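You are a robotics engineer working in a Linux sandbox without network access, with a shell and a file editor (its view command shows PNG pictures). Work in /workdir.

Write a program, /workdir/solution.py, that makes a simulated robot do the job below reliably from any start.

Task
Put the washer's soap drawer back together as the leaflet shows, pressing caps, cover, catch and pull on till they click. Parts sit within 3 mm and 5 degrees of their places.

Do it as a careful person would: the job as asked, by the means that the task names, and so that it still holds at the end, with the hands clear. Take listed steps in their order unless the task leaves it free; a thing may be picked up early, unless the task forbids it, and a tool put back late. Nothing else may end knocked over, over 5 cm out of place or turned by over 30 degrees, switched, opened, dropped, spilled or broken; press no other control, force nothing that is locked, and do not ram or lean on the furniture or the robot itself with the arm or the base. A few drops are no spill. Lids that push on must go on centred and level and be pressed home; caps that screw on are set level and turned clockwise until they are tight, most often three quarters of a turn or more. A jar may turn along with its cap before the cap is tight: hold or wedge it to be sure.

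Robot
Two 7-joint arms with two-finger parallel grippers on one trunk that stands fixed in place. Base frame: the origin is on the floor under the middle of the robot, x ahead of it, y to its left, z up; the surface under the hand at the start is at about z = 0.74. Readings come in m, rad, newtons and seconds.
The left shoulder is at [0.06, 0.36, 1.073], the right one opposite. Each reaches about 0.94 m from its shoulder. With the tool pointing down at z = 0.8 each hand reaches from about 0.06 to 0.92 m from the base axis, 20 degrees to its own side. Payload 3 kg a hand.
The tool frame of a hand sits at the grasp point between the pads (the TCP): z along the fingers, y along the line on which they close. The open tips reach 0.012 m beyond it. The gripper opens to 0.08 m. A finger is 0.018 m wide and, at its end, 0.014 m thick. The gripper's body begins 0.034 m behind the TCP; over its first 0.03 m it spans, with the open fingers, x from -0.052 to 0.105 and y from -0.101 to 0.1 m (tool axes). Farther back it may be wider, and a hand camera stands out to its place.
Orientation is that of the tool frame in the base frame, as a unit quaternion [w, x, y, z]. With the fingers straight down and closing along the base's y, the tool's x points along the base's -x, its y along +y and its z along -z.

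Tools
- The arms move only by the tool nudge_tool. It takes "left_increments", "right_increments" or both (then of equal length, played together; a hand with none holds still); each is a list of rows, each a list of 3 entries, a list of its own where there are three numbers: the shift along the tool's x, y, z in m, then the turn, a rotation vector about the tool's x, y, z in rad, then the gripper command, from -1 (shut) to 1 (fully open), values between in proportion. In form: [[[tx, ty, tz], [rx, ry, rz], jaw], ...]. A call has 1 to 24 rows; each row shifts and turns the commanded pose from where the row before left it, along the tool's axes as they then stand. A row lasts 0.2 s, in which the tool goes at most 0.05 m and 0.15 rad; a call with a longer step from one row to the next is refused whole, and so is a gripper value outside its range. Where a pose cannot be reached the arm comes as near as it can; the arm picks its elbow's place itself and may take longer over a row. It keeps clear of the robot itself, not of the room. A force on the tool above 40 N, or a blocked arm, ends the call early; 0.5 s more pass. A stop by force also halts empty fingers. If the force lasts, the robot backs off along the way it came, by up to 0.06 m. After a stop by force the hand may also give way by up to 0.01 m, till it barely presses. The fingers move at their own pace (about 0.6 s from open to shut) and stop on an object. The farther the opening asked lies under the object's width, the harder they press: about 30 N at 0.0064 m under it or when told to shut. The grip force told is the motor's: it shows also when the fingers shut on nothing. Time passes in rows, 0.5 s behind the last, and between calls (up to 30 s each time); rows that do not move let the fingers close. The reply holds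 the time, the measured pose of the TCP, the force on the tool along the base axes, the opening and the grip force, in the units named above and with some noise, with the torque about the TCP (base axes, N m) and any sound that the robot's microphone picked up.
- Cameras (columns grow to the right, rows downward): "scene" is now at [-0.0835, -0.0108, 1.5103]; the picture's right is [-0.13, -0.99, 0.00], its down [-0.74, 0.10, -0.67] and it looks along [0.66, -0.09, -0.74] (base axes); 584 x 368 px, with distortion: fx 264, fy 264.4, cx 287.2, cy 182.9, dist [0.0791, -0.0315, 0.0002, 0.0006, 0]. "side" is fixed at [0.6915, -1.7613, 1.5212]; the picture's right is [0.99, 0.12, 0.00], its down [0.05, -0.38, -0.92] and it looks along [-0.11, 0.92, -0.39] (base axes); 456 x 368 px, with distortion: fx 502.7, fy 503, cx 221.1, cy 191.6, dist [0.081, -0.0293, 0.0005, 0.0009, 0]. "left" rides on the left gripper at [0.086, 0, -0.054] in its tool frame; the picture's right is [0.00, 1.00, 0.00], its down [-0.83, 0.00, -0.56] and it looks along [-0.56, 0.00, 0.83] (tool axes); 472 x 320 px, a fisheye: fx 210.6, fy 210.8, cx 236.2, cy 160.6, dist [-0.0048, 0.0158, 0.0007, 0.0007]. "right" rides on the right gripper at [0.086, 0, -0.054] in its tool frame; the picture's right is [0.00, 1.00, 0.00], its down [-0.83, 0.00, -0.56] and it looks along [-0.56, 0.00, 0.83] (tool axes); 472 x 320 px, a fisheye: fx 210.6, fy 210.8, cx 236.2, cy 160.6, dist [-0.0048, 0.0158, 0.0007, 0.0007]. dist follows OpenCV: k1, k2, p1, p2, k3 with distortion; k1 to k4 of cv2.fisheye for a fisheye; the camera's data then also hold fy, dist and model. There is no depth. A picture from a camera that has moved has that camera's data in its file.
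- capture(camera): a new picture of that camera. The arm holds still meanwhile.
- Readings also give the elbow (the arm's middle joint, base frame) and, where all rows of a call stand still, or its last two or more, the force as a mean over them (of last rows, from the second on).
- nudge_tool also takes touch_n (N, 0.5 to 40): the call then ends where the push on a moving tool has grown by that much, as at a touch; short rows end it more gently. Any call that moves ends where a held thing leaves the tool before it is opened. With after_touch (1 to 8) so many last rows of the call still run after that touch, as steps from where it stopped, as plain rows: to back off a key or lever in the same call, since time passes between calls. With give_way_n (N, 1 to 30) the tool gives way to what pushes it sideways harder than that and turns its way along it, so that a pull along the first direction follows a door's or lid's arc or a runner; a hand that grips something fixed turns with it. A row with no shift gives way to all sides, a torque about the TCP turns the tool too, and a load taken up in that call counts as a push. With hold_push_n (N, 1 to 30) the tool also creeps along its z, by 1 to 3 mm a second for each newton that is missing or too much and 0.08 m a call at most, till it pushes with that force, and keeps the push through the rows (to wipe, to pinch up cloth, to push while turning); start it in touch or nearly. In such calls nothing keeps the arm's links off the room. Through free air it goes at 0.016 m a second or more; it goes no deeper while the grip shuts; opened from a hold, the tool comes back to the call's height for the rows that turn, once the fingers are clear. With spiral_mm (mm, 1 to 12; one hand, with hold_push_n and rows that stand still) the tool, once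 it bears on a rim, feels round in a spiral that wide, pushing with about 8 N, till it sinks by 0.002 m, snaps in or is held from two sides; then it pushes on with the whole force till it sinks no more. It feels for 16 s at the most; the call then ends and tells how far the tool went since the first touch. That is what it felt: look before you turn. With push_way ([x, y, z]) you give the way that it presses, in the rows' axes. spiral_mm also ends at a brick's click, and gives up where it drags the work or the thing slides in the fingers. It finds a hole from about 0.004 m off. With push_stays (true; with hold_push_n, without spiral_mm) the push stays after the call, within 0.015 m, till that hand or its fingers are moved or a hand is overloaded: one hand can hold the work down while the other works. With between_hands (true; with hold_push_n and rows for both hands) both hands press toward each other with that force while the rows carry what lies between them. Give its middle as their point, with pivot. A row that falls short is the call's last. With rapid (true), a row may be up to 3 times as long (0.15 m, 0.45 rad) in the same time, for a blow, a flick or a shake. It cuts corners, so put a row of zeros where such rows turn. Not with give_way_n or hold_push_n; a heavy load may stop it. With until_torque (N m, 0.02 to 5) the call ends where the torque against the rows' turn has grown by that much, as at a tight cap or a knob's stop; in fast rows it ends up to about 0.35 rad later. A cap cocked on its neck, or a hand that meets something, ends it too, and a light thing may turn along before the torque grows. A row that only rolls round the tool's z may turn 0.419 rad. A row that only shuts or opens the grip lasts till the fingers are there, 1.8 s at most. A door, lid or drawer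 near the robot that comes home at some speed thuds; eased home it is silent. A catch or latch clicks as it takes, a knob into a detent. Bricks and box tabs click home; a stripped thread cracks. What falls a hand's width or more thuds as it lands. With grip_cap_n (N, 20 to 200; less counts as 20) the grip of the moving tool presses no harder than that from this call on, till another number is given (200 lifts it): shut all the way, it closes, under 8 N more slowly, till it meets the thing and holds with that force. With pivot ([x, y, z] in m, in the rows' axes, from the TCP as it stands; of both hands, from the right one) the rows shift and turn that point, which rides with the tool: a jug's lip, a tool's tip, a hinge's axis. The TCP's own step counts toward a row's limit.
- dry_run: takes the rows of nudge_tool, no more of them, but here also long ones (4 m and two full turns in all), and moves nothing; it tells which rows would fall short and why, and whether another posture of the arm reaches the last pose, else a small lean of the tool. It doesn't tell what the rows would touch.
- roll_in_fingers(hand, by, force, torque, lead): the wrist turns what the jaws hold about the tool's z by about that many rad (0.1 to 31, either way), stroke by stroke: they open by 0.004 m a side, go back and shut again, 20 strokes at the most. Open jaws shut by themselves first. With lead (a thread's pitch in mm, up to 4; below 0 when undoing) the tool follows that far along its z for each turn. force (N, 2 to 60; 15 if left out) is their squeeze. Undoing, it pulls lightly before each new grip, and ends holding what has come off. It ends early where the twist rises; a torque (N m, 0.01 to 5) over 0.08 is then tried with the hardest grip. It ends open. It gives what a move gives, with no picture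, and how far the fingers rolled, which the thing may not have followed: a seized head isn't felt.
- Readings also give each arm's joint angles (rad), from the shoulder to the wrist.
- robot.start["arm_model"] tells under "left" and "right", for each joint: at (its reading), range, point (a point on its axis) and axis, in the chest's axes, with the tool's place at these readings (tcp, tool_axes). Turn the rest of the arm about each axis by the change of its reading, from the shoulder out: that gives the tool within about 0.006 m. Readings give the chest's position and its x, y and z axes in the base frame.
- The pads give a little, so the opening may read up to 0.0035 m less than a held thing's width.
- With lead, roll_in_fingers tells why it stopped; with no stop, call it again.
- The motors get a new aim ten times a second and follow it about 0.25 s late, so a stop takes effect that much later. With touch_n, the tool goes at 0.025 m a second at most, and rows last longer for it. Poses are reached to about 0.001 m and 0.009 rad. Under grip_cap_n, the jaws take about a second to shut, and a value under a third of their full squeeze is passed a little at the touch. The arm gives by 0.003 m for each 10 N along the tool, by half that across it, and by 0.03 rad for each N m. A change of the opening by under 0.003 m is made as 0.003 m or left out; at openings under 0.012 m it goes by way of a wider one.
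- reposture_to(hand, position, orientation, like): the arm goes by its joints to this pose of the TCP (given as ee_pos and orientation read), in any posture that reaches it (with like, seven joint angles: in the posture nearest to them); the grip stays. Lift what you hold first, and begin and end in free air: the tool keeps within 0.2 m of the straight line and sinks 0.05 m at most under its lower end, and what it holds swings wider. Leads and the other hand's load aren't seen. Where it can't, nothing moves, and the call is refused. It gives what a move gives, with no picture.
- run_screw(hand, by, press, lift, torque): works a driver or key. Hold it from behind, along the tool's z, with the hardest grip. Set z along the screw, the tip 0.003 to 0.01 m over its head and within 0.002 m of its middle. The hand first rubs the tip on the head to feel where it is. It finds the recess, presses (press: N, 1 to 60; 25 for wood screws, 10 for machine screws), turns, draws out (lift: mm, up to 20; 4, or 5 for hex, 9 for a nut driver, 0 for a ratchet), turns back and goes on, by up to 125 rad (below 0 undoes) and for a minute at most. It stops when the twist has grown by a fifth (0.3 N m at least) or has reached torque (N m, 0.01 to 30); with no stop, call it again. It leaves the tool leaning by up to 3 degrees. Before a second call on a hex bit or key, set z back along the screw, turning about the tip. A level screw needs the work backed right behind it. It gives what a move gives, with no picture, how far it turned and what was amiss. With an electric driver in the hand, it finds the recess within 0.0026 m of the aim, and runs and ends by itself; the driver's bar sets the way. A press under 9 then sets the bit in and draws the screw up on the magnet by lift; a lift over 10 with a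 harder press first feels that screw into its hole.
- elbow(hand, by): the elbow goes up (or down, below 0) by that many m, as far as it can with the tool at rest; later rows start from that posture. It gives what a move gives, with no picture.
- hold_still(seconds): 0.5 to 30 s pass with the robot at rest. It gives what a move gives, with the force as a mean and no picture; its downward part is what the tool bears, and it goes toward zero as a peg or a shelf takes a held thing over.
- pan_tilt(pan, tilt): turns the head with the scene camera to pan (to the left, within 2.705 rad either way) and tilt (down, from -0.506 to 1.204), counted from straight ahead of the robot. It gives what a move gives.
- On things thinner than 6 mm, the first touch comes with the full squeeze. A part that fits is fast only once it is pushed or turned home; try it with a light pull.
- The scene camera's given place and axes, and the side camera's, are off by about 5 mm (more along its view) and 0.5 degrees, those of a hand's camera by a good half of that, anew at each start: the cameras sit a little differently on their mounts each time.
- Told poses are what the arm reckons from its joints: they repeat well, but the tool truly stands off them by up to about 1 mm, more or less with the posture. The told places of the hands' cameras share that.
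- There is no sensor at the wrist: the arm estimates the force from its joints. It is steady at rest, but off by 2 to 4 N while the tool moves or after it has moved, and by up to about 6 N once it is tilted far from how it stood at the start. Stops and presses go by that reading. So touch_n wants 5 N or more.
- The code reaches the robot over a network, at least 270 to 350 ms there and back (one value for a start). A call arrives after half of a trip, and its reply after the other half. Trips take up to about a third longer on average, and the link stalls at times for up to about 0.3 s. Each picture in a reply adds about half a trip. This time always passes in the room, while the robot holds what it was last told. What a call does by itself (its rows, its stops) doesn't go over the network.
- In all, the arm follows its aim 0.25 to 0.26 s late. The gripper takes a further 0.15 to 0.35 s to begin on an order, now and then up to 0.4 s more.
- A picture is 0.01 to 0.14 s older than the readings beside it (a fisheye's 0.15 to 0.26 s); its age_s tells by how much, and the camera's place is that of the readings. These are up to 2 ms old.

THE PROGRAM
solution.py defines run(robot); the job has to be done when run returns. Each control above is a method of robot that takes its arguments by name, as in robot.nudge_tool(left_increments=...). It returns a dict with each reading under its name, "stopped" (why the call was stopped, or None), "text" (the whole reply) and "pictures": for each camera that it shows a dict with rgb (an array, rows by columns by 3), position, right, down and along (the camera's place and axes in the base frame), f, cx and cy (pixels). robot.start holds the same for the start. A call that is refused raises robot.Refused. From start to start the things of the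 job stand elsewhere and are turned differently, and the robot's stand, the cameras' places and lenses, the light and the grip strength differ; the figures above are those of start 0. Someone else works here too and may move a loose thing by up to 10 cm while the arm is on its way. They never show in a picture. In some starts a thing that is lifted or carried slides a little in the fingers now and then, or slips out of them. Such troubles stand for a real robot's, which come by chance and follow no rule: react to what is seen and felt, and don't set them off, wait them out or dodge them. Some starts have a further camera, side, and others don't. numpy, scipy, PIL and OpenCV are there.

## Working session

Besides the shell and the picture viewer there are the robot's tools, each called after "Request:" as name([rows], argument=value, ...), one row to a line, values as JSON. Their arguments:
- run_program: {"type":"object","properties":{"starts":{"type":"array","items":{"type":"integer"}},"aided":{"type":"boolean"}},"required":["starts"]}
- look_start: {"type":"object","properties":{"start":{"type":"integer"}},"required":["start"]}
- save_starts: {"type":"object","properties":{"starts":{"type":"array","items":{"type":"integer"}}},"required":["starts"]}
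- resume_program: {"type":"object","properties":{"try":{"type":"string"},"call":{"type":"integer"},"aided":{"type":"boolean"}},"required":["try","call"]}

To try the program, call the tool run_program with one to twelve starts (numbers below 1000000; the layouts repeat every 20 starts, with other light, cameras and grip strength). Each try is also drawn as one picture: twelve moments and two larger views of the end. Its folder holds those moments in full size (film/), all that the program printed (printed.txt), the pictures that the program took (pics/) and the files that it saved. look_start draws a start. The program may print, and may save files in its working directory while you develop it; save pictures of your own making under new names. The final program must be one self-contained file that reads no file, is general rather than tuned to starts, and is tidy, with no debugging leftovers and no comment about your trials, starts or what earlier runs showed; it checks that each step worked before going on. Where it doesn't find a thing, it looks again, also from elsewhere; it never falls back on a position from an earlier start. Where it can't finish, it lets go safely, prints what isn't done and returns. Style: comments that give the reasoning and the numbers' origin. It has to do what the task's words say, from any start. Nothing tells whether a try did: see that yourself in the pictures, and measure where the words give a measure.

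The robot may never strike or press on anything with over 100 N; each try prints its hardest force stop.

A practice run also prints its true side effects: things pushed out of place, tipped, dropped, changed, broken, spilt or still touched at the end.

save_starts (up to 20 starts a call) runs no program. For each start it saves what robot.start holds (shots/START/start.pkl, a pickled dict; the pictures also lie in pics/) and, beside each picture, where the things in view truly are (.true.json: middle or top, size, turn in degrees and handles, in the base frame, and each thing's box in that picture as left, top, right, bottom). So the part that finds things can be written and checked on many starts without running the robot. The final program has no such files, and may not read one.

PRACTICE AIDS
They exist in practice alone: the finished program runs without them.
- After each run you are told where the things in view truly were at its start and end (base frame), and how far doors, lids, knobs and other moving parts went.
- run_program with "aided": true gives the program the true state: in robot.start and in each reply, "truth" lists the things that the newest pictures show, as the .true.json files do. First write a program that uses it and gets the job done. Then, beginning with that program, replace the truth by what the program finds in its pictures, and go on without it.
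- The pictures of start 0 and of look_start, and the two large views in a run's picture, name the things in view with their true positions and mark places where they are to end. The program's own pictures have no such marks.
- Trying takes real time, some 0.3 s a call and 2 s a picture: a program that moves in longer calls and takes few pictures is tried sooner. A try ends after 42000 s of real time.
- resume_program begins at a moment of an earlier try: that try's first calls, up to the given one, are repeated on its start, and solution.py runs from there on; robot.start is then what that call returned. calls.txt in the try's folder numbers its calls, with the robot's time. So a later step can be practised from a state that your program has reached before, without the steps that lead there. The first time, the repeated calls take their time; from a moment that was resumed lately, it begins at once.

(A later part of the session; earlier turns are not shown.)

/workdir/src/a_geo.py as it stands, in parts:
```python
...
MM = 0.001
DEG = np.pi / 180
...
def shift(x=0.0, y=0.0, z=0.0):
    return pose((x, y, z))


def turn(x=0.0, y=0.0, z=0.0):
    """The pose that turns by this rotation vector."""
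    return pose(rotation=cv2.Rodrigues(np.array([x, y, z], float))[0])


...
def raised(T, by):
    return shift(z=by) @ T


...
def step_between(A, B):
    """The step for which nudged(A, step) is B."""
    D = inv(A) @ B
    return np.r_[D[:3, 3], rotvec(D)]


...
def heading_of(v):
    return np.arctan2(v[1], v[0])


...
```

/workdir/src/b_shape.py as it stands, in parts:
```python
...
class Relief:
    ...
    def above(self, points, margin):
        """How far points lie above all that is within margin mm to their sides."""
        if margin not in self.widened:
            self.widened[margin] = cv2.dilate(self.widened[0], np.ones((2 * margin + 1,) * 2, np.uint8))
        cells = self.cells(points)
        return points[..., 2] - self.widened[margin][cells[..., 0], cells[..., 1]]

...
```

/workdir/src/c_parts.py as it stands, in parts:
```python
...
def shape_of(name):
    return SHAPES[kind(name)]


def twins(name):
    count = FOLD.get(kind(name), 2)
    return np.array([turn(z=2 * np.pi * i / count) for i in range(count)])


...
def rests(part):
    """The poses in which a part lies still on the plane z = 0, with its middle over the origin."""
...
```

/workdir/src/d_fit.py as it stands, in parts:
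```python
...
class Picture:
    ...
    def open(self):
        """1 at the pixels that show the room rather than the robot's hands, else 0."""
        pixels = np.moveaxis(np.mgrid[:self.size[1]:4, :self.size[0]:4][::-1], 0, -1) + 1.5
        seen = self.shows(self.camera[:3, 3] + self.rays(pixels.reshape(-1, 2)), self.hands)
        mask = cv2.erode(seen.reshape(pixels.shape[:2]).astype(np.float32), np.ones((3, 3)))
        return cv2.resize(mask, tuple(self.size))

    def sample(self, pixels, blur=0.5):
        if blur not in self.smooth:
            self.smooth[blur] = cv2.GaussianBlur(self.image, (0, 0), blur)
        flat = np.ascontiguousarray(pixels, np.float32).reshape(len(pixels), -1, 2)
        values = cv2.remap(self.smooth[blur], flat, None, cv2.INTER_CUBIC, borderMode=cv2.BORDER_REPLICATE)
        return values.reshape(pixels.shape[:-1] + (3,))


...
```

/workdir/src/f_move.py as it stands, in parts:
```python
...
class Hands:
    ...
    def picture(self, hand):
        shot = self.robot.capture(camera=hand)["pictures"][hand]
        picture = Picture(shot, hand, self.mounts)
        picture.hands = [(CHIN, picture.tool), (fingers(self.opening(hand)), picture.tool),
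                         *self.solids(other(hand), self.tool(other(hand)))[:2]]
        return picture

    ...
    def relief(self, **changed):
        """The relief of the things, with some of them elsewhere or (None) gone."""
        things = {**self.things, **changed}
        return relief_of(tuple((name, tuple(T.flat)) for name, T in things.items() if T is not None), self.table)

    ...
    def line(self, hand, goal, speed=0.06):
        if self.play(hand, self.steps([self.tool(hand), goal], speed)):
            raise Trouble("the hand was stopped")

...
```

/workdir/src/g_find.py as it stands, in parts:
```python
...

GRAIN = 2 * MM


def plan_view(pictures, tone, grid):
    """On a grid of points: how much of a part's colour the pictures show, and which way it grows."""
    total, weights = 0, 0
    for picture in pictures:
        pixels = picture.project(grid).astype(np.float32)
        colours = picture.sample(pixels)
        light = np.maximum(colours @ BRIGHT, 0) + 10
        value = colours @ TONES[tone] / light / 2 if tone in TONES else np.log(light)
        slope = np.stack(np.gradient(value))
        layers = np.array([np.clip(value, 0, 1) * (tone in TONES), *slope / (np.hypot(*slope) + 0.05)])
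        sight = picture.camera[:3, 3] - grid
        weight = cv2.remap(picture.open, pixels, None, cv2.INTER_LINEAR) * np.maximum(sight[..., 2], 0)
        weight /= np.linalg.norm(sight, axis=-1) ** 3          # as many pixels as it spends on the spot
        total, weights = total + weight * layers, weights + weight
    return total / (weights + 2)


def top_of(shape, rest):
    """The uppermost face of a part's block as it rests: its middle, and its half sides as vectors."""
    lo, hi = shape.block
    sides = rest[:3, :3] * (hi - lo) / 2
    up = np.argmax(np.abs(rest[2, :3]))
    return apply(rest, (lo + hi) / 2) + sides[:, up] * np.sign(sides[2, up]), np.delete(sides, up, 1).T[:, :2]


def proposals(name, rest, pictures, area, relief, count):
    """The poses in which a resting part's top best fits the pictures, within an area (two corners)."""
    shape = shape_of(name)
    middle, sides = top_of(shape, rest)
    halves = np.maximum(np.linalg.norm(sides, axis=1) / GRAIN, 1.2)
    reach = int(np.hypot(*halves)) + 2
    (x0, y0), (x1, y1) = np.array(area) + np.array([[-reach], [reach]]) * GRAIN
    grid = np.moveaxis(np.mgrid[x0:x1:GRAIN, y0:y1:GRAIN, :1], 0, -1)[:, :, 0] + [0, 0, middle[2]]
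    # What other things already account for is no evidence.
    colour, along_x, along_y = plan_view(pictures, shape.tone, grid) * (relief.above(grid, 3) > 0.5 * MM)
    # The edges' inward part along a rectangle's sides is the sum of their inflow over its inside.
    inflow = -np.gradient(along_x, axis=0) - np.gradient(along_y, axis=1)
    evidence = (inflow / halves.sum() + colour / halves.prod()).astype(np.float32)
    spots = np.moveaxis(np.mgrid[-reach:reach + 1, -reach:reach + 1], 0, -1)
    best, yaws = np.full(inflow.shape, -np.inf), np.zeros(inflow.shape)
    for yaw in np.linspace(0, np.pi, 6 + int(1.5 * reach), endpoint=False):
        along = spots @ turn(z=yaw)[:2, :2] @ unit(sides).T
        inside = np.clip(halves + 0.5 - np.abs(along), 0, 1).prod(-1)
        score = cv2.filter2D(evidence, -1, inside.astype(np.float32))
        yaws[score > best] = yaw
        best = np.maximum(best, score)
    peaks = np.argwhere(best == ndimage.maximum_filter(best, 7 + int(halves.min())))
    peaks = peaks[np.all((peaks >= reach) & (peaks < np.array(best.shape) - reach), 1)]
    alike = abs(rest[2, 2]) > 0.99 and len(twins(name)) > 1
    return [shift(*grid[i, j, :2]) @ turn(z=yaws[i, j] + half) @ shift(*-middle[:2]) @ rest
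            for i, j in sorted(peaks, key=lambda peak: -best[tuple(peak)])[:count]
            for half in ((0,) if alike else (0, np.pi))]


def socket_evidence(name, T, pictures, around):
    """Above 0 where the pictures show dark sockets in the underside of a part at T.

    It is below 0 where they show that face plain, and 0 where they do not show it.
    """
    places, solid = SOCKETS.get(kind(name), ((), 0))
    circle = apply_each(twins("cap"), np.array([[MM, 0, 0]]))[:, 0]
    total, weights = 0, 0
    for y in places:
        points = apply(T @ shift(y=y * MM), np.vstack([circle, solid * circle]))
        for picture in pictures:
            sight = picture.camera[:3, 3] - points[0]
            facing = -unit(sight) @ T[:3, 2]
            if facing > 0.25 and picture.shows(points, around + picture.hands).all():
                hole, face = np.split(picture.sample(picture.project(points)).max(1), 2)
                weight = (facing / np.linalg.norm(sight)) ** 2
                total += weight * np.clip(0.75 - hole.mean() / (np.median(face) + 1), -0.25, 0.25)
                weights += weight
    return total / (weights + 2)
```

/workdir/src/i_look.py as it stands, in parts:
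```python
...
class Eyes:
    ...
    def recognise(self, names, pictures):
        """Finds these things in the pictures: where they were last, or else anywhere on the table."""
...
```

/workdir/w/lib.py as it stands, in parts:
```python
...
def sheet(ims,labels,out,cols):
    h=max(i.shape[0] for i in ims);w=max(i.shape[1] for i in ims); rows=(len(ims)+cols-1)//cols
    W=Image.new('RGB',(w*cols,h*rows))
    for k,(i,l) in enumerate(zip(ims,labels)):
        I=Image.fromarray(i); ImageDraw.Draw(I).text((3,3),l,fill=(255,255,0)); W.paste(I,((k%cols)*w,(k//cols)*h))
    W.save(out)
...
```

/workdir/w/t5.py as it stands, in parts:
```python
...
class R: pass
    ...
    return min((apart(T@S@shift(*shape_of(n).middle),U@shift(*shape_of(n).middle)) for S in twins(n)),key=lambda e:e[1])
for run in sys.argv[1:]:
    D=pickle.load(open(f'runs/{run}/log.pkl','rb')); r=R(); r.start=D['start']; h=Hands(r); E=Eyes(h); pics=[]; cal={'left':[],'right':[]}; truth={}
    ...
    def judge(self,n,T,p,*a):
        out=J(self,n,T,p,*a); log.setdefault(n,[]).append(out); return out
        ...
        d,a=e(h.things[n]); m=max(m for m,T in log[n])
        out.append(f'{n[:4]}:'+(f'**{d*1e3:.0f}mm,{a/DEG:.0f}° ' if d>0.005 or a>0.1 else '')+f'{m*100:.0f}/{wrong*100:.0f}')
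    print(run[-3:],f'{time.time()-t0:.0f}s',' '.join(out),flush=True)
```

View /workdir/w/m.png

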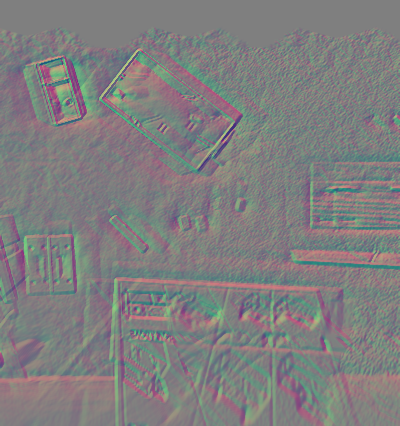

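```bash
cd /workdir; python3 - <<'E'
p='src/g_find.py'; s=open(p).read()
s=s.replace("GRAIN = 2 * MM\n\n\n","")
s=s.replace("def plan_view(pictures, tone, grid):","def plan_view(pictures, tone, grid, blur):").replace("colours = picture.sample(pixels)\n","colours = picture.sample(pixels, blur)\n")
a=s.index("def proposals"); b=s.index("def socket_evidence")
s=s[:a]+'''def rectangle_scores(layers, halves, yaw):
    """How well a rectangle (half sides in cells), turned by yaw, fits a plan view at each cell.

    The sides count by the root of their evidence, so that four faint ones beat one strong line.
    """
    span = int(np.hypot(*layers.shape[1:]))
    M = cv2.getRotationMatrix2D((layers.shape[2] / 2, layers.shape[1] / 2), -yaw / DEG, 1)
    M[:, 2] += (span - np.array(layers.shape[:0:-1])) / 2
    layers = np.tensordot(turn(x=-yaw)[:3, :3], layers, 1).astype(np.float32)
    colour, *slopes = (cv2.warpAffine(layer, M, (span, span)) for layer in layers)
    cells = np.rint(halves).astype(int)
    score = cv2.blur(colour, tuple(2 * cells[::-1] - 1))
    for axis, slope in enumerate(slopes):
        length = 2 * cells[1 - axis] + 1
        mean = cv2.blur(slope, (length, 1) if axis == 0 else (1, length))
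        for side in (1, -1):
            share = 0.5 * np.sqrt(cells[1 - axis]) / np.sqrt(cells).sum()
            score += share * np.sqrt(np.maximum(side * np.roll(mean, side * cells[axis], axis), 0))
    return cv2.warpAffine(score, M, layers.shape[:0:-1], flags=cv2.WARP_INVERSE_MAP | cv2.INTER_LINEAR)


def proposals(name, rest, pictures, area, relief, count):
    """The poses in which a resting part's top best fits the pictures, within an area (two corners)."""
    shape = shape_of(name)
    middle, sides = top_of(shape, rest)
    halves = np.linalg.norm(sides, axis=1)
    grain = np.clip(halves.min() / 6, 1.7 * MM, 6 * MM)
    halves = np.maximum(halves / grain, 1)
    reach = int(np.hypot(*halves)) + 2
    (x0, y0), (x1, y1) = np.array(area) + np.array([[-reach], [reach]]) * grain
    grid = np.moveaxis(np.mgrid[x0:x1:grain, y0:y1:grain, :1], 0, -1)[:, :, 0] + [0, 0, middle[2]]
    # What other things already account for is no evidence.
    layers = plan_view(pictures, shape.tone, grid, round(grain / (3 * MM), 1)) * (relief.above(grid, 3) > 0.5 * MM)
    best, yaws = np.zeros((2, *grid.shape[:2]))
    for yaw in np.linspace(0, np.pi, 8 + int(1.5 * reach), endpoint=False):
        score = rectangle_scores(layers, halves, yaw)
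        yaws[score > best] = yaw - heading_of(sides[0])
        best = np.maximum(best, score)
    peaks = np.argwhere((best == ndimage.maximum_filter(best, 7 + int(halves.min()))) & (best > 0))
    peaks = peaks[np.all((peaks >= reach) & (peaks < np.array(best.shape) - reach), 1)]
    alike = abs(rest[2, 2]) > 0.99 and len(twins(name)) > 1
    return [shift(*grid[i, j, :2]) @ turn(z=yaws[i, j] + half) @ shift(*-middle[:2]) @ rest
            for i, j in sorted(peaks, key=lambda peak: -best[tuple(peak)])[:count]
            for half in ((0,) if alike else (0, np.pi))]


'''+s[b:]
open(p,'w').write(s)
s=open('w/t5.py').read()
s=s.replace("out.append(f'{n[:4]}:'+","rank=min([i for i,(m,T) in enumerate(log[n]) if e(T)[0]<0.012]+[99])\n        out.append(f'{n[:4]}:'+(f'#{rank} ' if rank>1 else '')+")
open('w/t5.py','w').write(s)
E
cat > w/t5.sh <<'E'
cd /workdir
(timeout 560 python3 w/t5.py 008_start0 009_start10{1,2,3,4,5} > /tmp/a.txt 2>&1 &  timeout 560 python3 w/t5.py 009_start1{06,07,08,09,10} >/tmp/b.txt 2>&1; wait); cat /tmp/a.txt /tmp/b.txt | tail -24 | sed -E 's/\*\*[0-3]mm,1[78][0-9]° //g'
E
bash w/t5.sh
```

```text
rt0 39s leaf:91/75 body:86/75 rack:82/40 pane:94/83 inse:92/84 cove:91/31 gree:76/35 gate:77/12 catc:88/32 cap1:78/78 cap2:77/77 divi:74/62 pull:91/59
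Traceback (most recent call last):
  File "/workdir/w/t5.py", line 21, in <module>
    g=Guess('body',h.things['body'],(15,15,2,.1,.1,10)); E.fit([g],cal[hand],reaches=(8,8,5,5,3,3,2,2),mount=hand); E.note('body',g.T)
                   ~~~~~~~~^^^^^^^^
KeyError: 'body'
106 40s leaf:85/68 body:86/79 rack:92/31 pane:89/70 inse:90/81 cove:91/31 gree:85/22 gate:80/5 catc:88/42 cap1:86/67 cap2:87/67 divi:88/66 pull:91/48
107 24s leaf:90/70 body:52/52 rack:89/29 pane:80/55 inse:83/75 cove:88/52 gree:83/41 gate:79/45 catc:82/39 cap1:81/69 cap2:72/69 divi:77/62 pull:90/62
108 21s leaf:93/78 body:81/72 rack:86/42 pane:91/66 inse:92/83 cove:94/50 gree:80/46 gate:75/18 catc:84/40 cap1:72/63 cap2:72/64 divi:76/63 pull:92/58
109 21s leaf:83/81 body:75/66 rack:70/33 pane:89/57 inse:82/72 cove:87/34 gree:71/28 gate:67/21 catc:84/46 cap1:73/73 cap2:73/73 divi:62/53 pull:83/35
110 23s leaf:89/77 body:44/38 rack:**10mm,0° 85/30 pane:90/56 inse:84/77 cove:88/32 gree:**8mm,0° 83/34 gate:**8mm,0° 71/7 catc:82/38 cap1:**5mm,180° 73/73 cap2:**5mm,180° 73/73 divi:**8mm,1° 76/61 pull:**8mm,0° 80/54
```

```bash
cd /workdir; cat > /tmp/d.py <<'E'
ims=[]
for RUN in('009_start101','009_start110','009_start107'):
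  src=open('/workdir/w/t5.py').read(); exec(src.split("    log={}")[0].replace("sys.argv[1:]","[RUN]"))
  B=[U for (k,_),U in truth.items() if k=='body'][0]
  E.recognise(['leaflet'],pics)
  for T in proposals('body',raised(rests('body')[0],h.table),pics,TABLE,h.relief(),2): m,U=E.judge('body',T,pics); print(step_between(B,T)*[1e3,1e3,1e3,57,57,57],round(m,2),step_between(B,U)*[1e3,1e3,1e3,57,57,57])
  print(E.judge('body',B,pics)[0])
  g=6*MM
  grid=np.moveaxis(np.mgrid[0.1:1.2:g,-0.9:0.9:g,:1],0,-1)[:,:,0]+[0,0,0.792]
  L=plan_view(pics,'white',grid,2); c,x,y=L
  sc=rectangle_scores(L,np.array([20,10.4]),heading_of(B[:,0]))
  ims+=[cv2.resize(np.clip(np.dstack([x,y,c])*127+127,0,255).astype(np.uint8),None,fx=2,fy=2),cv2.resize(np.dstack([np.clip(sc*350,0,255).astype(np.uint8)]*3),None,fx=2,fy=2)]
sheet(ims[::2]+ims[1::2],['']*6,'w/m.png',3)
E
python3 /tmp/d.py
```

```text
[ 16.67  -7.54   0.     0.     0.   168.04] 0.17 [ 11.3   -5.75  -2.15   1.15  -0.37 171.67]
[ 16.67  -7.54   0.     0.     0.   -11.03] 0.16 [11.59 -5.48 -3.65 -0.08  1.01 -6.94]
[144.97 200.37   0.     0.     0.    86.64] 0.11 [139.79 196.9    0.33   0.05   0.    86.29]
[144.97 200.37   0.    -0.    -0.   -92.43] 0.11 [139.57 199.1    1.2    0.23   0.2  -92.72]
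0.8308108419134157
[  3.04  14.79   0.     0.     0.   177.35] 0.38 [  1.41   9.59  -0.57   0.01   0.68 178.14]
[ 3.04 14.79  0.    0.    0.   -1.72] 0.44 [ 1.49  9.12 -0.24 -0.34  0.01 -0.77]
[ 698.76 -195.77    0.     -0.     -0.   -107.53] 0.1 [ 694.09 -194.76    1.95    0.11    0.01 -103.64]
[ 698.76 -195.77    0.      0.      0.     71.54] 0.1 [ 694.2  -194.81    1.6    -0.02   -0.1    75.4 ]
0.7994615521642617
[ 15.39  -6.19   0.     0.     0.   174.01] 0.49 [   9.6     2.11   -3.54   -0.41    0.25 -178.61]
[15.39 -6.19  0.    0.    0.   -5.06] 0.52 [ 9.68  1.7  -7.01  0.16  0.77  0.49]
[ 625.1  -142.85    0.      0.      0.    125.17] 0.09 [ 623.27 -143.98    1.02    0.08    0.01  124.79]
[ 625.1  -142.85    0.      0.      0.    -53.9 ] 0.08 [ 622.78 -143.36    1.      0.03    0.06  -54.4 ]
0.8005735894146029
```

View /workdir/w/m.png

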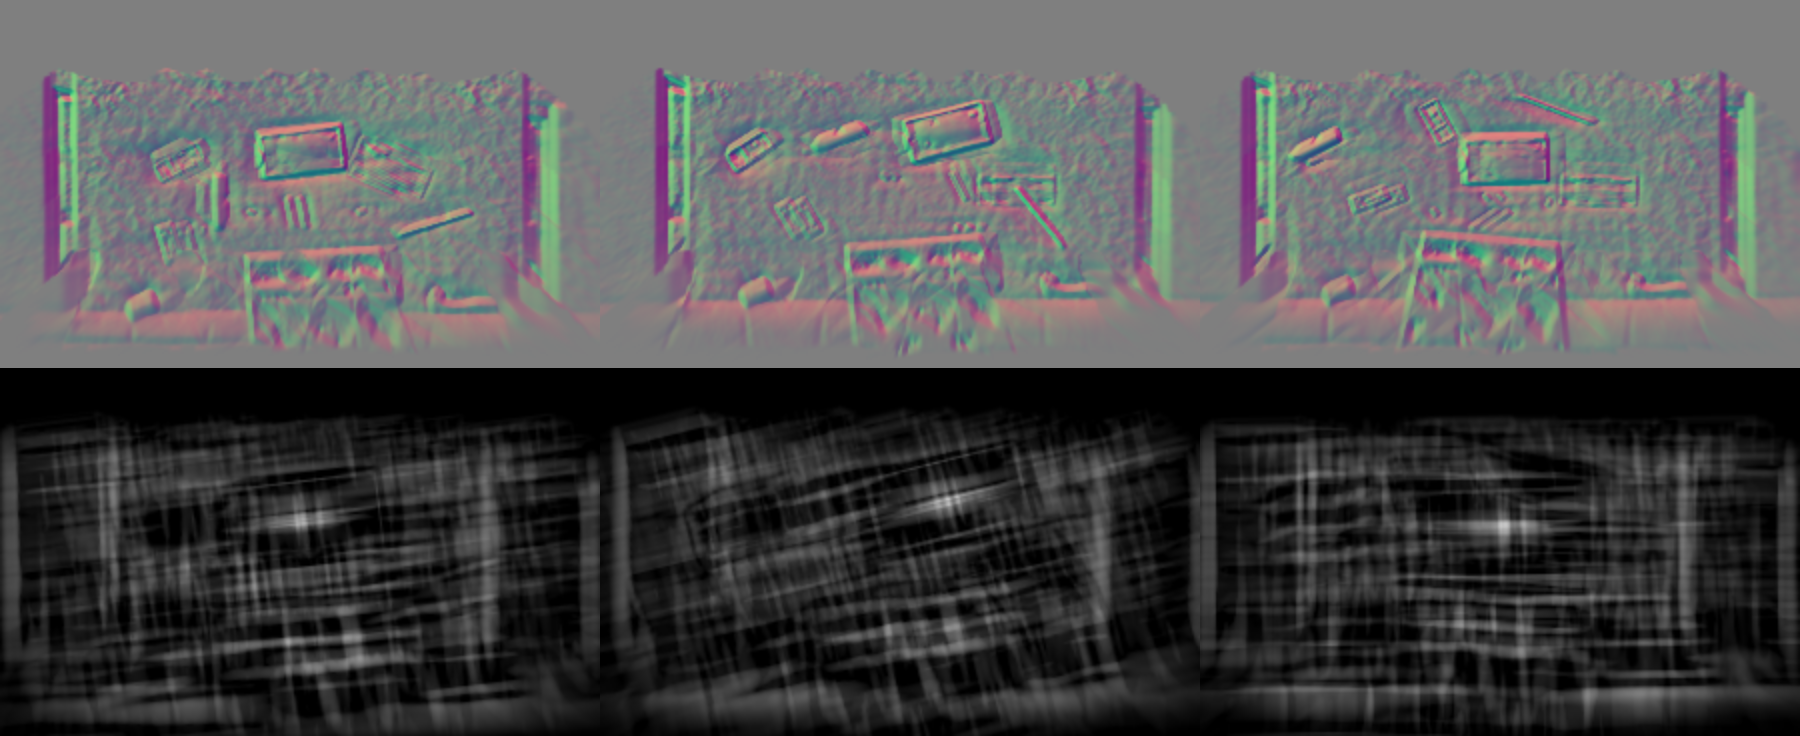

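```bash
cd /workdir && ls -la src w && wc -l src/*.py && cat src/a_geo.py src/b_shape.py
```

```text
src:
total 96
drwxr-xr-x 2 agent agent  4096 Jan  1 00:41 .
drwxr-xr-x 8 agent agent  4096 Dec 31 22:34 ..
-rw-r--r-- 1 agent agent  2032 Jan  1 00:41 a_geo.py
-rw-r--r-- 1 agent agent  8547 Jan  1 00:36 b_shape.py
-rw-r--r-- 1 agent agent  4938 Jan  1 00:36 c_parts.py
-rw-r--r-- 1 agent agent 13131 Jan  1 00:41 d_fit.py
-rw-r--r-- 1 agent agent  5794 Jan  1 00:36 e_arm.py
-rw-r--r-- 1 agent agent  9860 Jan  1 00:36 f_move.py
-rw-r--r-- 1 agent agent  5463 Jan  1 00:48 g_find.py
-rw-r--r-- 1 agent agent 15095 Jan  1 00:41 h_plan.py
-rw-r--r-- 1 agent agent  3596 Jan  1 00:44 i_look.py

w:
total 14856
drwxr-xr-x 2 agent agent    4096 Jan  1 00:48 .
drwxr-xr-x 8 agent agent    4096 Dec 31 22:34 ..
-rw-r--r-- 1 agent agent    2200 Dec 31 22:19 base0.py
-rw-r--r-- 1 agent agent     367 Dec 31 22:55 build.py
-rw-r--r-- 1 agent agent     451 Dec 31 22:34 cal12.pkl
-rw-r--r-- 1 agent agent    2070 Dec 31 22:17 cam.py
-rw-r--r-- 1 agent agent    1036 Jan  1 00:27 capend.py
-rw-r--r-- 1 agent agent    1808 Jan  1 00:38 dlog.py
-rw-r--r-- 1 agent agent    1745 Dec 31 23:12 dtrace.py
-rw-r--r-- 1 agent agent    1887 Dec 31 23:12 fits.py
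-rw-r--r-- 1 agent agent     556 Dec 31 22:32 hv.py
-rw-r--r-- 1 agent agent   42629 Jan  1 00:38 layouts.pkl
-rw-r--r-- 1 agent agent    1030 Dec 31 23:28 layouts.py
-rw-r--r-- 1 agent agent 2025044 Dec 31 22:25 leaf.png
-rw-r--r-- 1 agent agent     736 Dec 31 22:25 leaf.py
-rw-r--r-- 1 agent agent    1976 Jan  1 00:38 lib.py
-rw-r--r-- 1 agent agent  788764 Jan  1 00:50 m.png
-rw-r--r-- 1 agent agent 2686182 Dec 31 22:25 m1.png
-rw-r--r-- 1 agent agent 1436497 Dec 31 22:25 m2.png
-rw-r--r-- 1 agent agent 2164087 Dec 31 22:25 m3.png
-rw-r--r-- 1 agent agent    2990 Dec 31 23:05 meas.py
-rw-r--r-- 1 agent agent     863 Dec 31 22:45 meas2.py
-rw-r--r-- 1 agent agent     678 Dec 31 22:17 mont.py
-rw-r--r-- 1 agent agent    1155 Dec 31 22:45 ov.py
-rw-r--r-- 1 agent agent     980 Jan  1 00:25 plan_view.py
-rw-r--r-- 1 agent agent    1299 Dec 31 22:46 poses12.pkl
-rw-r--r-- 1 agent agent 2911756 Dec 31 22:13 scenes0.png
-rw-r--r-- 1 agent agent 3004299 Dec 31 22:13 scenes1.png
-rw-r--r-- 1 agent agent    1059 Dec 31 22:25 show.py
-rw-r--r-- 1 agent agent    2443 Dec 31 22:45 sub.py
-rw-r--r-- 1 agent agent    1236 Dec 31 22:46 sub2.py
-rw-r--r-- 1 agent agent     459 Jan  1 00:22 sv.py
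-rw-r--r-- 1 agent agent     401 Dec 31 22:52 t1.py
-rw-r--r-- 1 agent agent    1083 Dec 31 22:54 t2.py
-rw-r--r-- 1 agent agent    1376 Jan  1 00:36 t3.py
-rw-r--r-- 1 agent agent     630 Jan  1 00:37 t4.py
-rw-r--r-- 1 agent agent    1964 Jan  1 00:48 t5.py
-rw-r--r-- 1 agent agent     255 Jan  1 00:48 t5.sh
-rw-r--r-- 1 agent agent     250 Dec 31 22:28 tr.py
-rw-r--r-- 1 agent agent     726 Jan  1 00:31 track.py
-rw-r--r-- 1 agent agent    1225 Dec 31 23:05 x_aided.py
-rw-r--r-- 1 agent agent    1207 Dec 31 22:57 x_survey.py
   88 src/a_geo.py
  174 src/b_shape.py
   90 src/c_parts.py
  260 src/d_fit.py
  105 src/e_arm.py
  204 src/f_move.py
  100 src/g_find.py
  257 src/h_plan.py
   75 src/i_look.py
 1353 total
from collections import namedtuple
from functools import cached_property, lru_cache
from itertools import islice

import cv2
import numpy as np
from scipy import ndimage
from scipy.spatial import ConvexHull
from scipy.spatial.transform import Rotation

MM = 0.001
DEG = np.pi / 180
HANDS = ("left", "right")


# ----------------------------------------------------------------------------
# Poses are 4 x 4 matrices.
# ----------------------------------------------------------------------------

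def pose(position=(0, 0, 0), rotation=None):
    T = np.eye(4)
    T[:3, 3] = position
    if rotation is not None:
        T[:3, :3] = rotation
    return T


def shift(x=0.0, y=0.0, z=0.0):
    return pose((x, y, z))


def turn(x=0.0, y=0.0, z=0.0):
    """The pose that turns by this rotation vector."""
    return pose(rotation=cv2.Rodrigues(np.array([x, y, z], float))[0])


def rotvec(T):
    return Rotation.from_matrix(T[:3, :3]).as_rotvec()


def inv(T):
    return pose(-T[:3, :3].T @ T[:3, 3], T[:3, :3].T)


def apply(T, points):
    return np.asarray(points) @ T[:3, :3].T + T[:3, 3]


def apply_each(poses, points):
    """The points under each of many poses."""
    return points @ np.swapaxes(poses[..., :3, :3], -1, -2) + poses[..., None, :3, 3]


def raised(T, by):
    return shift(z=by) @ T


def nudged(T, step):
    """T after a small step (shift, rotation vector) along its own axes."""
    return T @ shift(*step[:3]) @ turn(*step[3:])


def step_between(A, B):
    """The step for which nudged(A, step) is B."""
    D = inv(A) @ B
    return np.r_[D[:3, 3], rotvec(D)]


def apart(A, B):
    """Distance and angle between two poses."""
    step = step_between(A, B)
    return np.linalg.norm(step[:3]), np.linalg.norm(step[3:])


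def between(A, B, share):
    return nudged(A, step_between(A, B) * share)


def heading_of(v):
    return np.arctan2(v[1], v[0])


def wrap(angle):
    return (angle + np.pi) % (2 * np.pi) - np.pi


def unit(v):
    return v / (np.linalg.norm(v, axis=-1, keepdims=True) + 1e-12)


# ----------------------------------------------------------------------------
# Shapes: unions of convex prisms, given in mm.
# ----------------------------------------------------------------------------

class Prism:
    """A convex outline drawn out from lo to hi along the x (0), y (1) or z (2) axis."""

    def __init__(self, outline, lo, hi, axis=2, drawn=True):
        order = np.roll([0, 1, 2], axis + 1)
        outline = np.asarray(outline, float)[ConvexHull(outline).vertices] * MM
        count = len(outline)
        self.low = np.c_[outline, np.full(count, lo * MM)][:, order]
        self.high = np.c_[outline, np.full(count, hi * MM)][:, order]
        self.corners, self.axis = np.vstack([self.low, self.high]), np.eye(3)[axis]
        self.sides = unit(np.cross(np.roll(self.low, -1, 0) - self.low, self.axis))
        self.normals = np.vstack([self.sides, self.axis, -self.axis])
        self.offsets = np.r_[np.sum(self.sides * self.low, 1), hi * MM, -lo * MM]
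        self.drawn = drawn          # False: it hides and collides, but shows no clear edges

    def edges(self):
        """Each edge as its two ends and the normals of its two faces."""
        for i, side in enumerate(self.sides):
            j = (i + 1) % len(self.sides)
            yield self.high[i], self.high[j], self.axis, side
            yield self.low[i], self.low[j], -self.axis, side
            yield self.low[j], self.high[j], side, self.sides[j]

    def skin(self, mesh):
        """Points all over its sides, about mesh apart."""
        def marks(a, b):
            return np.linspace(a, b, 2 + int(np.linalg.norm(b - a) / mesh))

        ring = np.vstack([marks(a, b)[1:] for a, b in zip(self.low, np.roll(self.low, -1, 0))])
        return (ring[:, None] + marks(0, self.high[0] - self.low[0])).reshape(-1, 3)


def rounded(u0, u1, v0, v1, radius):
    """Outline of a rectangle with rounded corners, counter-clockwise."""
    if radius == 0:
        return [(u1, v1), (u0, v1), (u0, v0), (u1, v0)]
    centres = rounded(u0 + radius, u1 - radius, v0 + radius, v1 - radius, 0)
    return [(u + radius * np.cos(a), v + radius * np.sin(a))
            for k, (u, v) in enumerate(centres) for a in (k + np.arange(4) / 3) * np.pi / 2]


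def box(x0, x1, y0, y1, z0, z1, radius=0, drawn=True):
    return Prism(rounded(min(x0, x1), max(x0, x1), min(y0, y1), max(y0, y1), radius),
                 z0, z1, drawn=drawn)


def plate(half_thick, half_wide, z0, z1, radius):
    """A plate across the x axis."""
    return Prism(rounded(-half_wide, half_wide, z0, z1, radius), -half_thick, half_thick, axis=0)


def cylinder(x, y, radius, z0, z1, drawn=True):
    a = np.arange(7.5, 360, 15) * DEG
    return Prism(np.c_[x + radius * np.cos(a), y + radius * np.sin(a)], z0, z1, drawn=drawn)


def tub(half_long, half_wide, wall, floor, height):
    """An open box."""
    a, b = half_long, half_wide
    return [box(-a, a, -b, b, 0, floor), box(-a, a, b - wall, b, 0, height),
            box(-a, a, -b, wall - b, 0, height), box(a - wall, a, -b, b, 0, height),
            box(-a, wall - a, -b, b, 0, height)]


class Shape:
    """Prisms with points along the convex edges of their union, for fitting to pictures.

    The box round the first few (main) prisms is the block by which a part is first recognised.
    """

    def __init__(self, prisms, tone="white", main=1, mesh=8 * MM):
        self.prisms, self.tone = prisms, tone
        self.normals = np.vstack([p.normals for p in prisms])
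        self.offsets = np.concatenate([p.offsets for p in prisms])
        self.starts = np.cumsum([0] + [len(p.offsets) for p in prisms[:-1]])
        self.corners = np.vstack([p.corners for p in prisms])
        self.lo, self.hi = self.corners.min(0), self.corners.max(0)
        self.middle = (self.lo + self.hi) / 2
        block = np.vstack([p.corners for p in prisms[:main]])
        self.block = block.min(0), block.max(0)
        self.size = np.linalg.norm(self.hi - self.lo)
        self.skin = np.vstack([p.skin(mesh) for p in prisms])
        spacing = np.clip(np.max(self.hi - self.lo) / 80, 0.7 * MM, 2 * MM)
        rows = []
        for number, (a, b, n1, n2) in enumerate(e for p in prisms if p.drawn for e in p.edges()):
            count = max(1, round(np.linalg.norm(b - a) / spacing))
            along = (np.arange(count)[:, None] + 0.5) / count
            rows.append(np.c_[a + along * (b - a),
                              np.tile(np.r_[unit(b - a), n1, n2, number], (count, 1))])
        rows = np.vstack(rows) if rows else np.zeros((0, 13))
        # An edge of one prism is an edge of the union only if both its faces end there.
        P, n1, n2, e = rows[:, :3], rows[:, 6:9], rows[:, 9:12], 0.15 * MM
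        square = np.sum(n1 * n2, 1) < 0.5
        buried = self.distance(P + e * (n1 + n2)) < 0
        for probe in (n1 - n2, n2 - n1):
            buried |= square & (self.distance(P + e * probe) < 0)
        rows = rows[~buried]
        self.points, self.tangents = rows[:, :3], rows[:, 3:6]
        self.face1, self.face2, self.edge = rows[:, 6:9], rows[:, 9:12], rows[:, 12].astype(int)

    def distance(self, points):
        """How far points lie outside (below 0: inside); too little off corners, never too much."""
        if len(points) == 0:
            return np.zeros(0)
        heights = points @ self.normals.T - self.offsets
        return np.maximum.reduceat(heights, self.starts, axis=1).min(1)

    def nearest(self, points, far):
        """The least distance of these points, or far if none is nearer."""
        points = points[np.all((points > self.lo - far) & (points < self.hi + far), 1)]
        return min(far, self.distance(points).min()) if len(points) else far

    def crossing(self, eye, points):
        """Where the sight lines enter and leave each prism (0 at the eye, 1 at the point)."""
        slope = (points - eye) @ self.normals.T
        slope[np.abs(slope) < 1e-12] = 1e-12
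        t = (self.offsets - self.normals @ eye) / slope
        enter = np.maximum.reduceat(np.where(slope < 0, t, 0), self.starts, axis=1)
        leave = np.minimum.reduceat(np.where(slope > 0, t, np.inf), self.starts, axis=1)
        return np.where(enter < leave, enter, np.inf)

    def first_hit(self, eye, points):
        return self.crossing(eye, points).min(1) if len(points) else np.zeros(0)


def gap(one, A, other, B, far):
    """The room between two shapes at poses A and B, or far if there is more."""
    D = inv(A) @ B
    if np.linalg.norm(apply(D, other.middle) - one.middle) > (one.size + other.size) / 2 + far:
        return far
    return min(one.nearest(apply(D, other.skin), far), other.nearest(apply(inv(D), one.skin), far))


class Relief:
    """How high the table and what stands on it reach, for every square mm.

    What lies above the relief is free, and so is the straight way down to it.
    """

    ORIGIN, CELLS = np.array([0.1, -1.0]), (1200, 2000)

    def __init__(self, solids, table):
        heights = np.full(self.CELLS, table, np.float32)
        for shape, T in solids:
            for prism in shape.prisms:
                cells = self.cells(apply(T, prism.corners))
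                patch = tuple(slice(lo, hi + 1) for lo, hi in zip(cells.min(0), cells.max(0)))
                spots = self.ORIGIN + np.moveaxis(np.mgrid[patch], 0, -1) * MM
                normals = prism.normals @ T[:3, :3].T + [0, 0, 1e-9]
                z = (prism.offsets + normals @ T[:3, 3] - spots @ normals[:, :2].T) / normals[:, 2]
                top, bottom = z[..., normals[:, 2] > 0].min(-1), z[..., normals[:, 2] < 0].max(-1)
                heights[patch] = np.maximum(heights[patch], np.where(top > bottom, top, 0))
        self.widened = {0: heights}

    def cells(self, points):
        return np.clip(np.rint((points[..., :2] - self.ORIGIN) / MM).astype(int), 0, np.array(self.CELLS) - 1)

    def above(self, points, margin):
        """How far points lie above all that is within margin mm to their sides."""
        if margin not in self.widened:
            self.widened[margin] = cv2.dilate(self.widened[0], np.ones((2 * margin + 1,) * 2, np.uint8))
        cells = self.cells(points)
        return points[..., 2] - self.widened[margin][cells[..., 0], cells[..., 1]]

    def clearance(self, shape, poses, margin):
        """How far a shape stays above the relief at each of many poses."""
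        batches = np.array_split(poses, 1 + len(poses) // 300)
        return np.concatenate([self.above(apply_each(b, shape.skin), margin).min(1) for b in batches])
```

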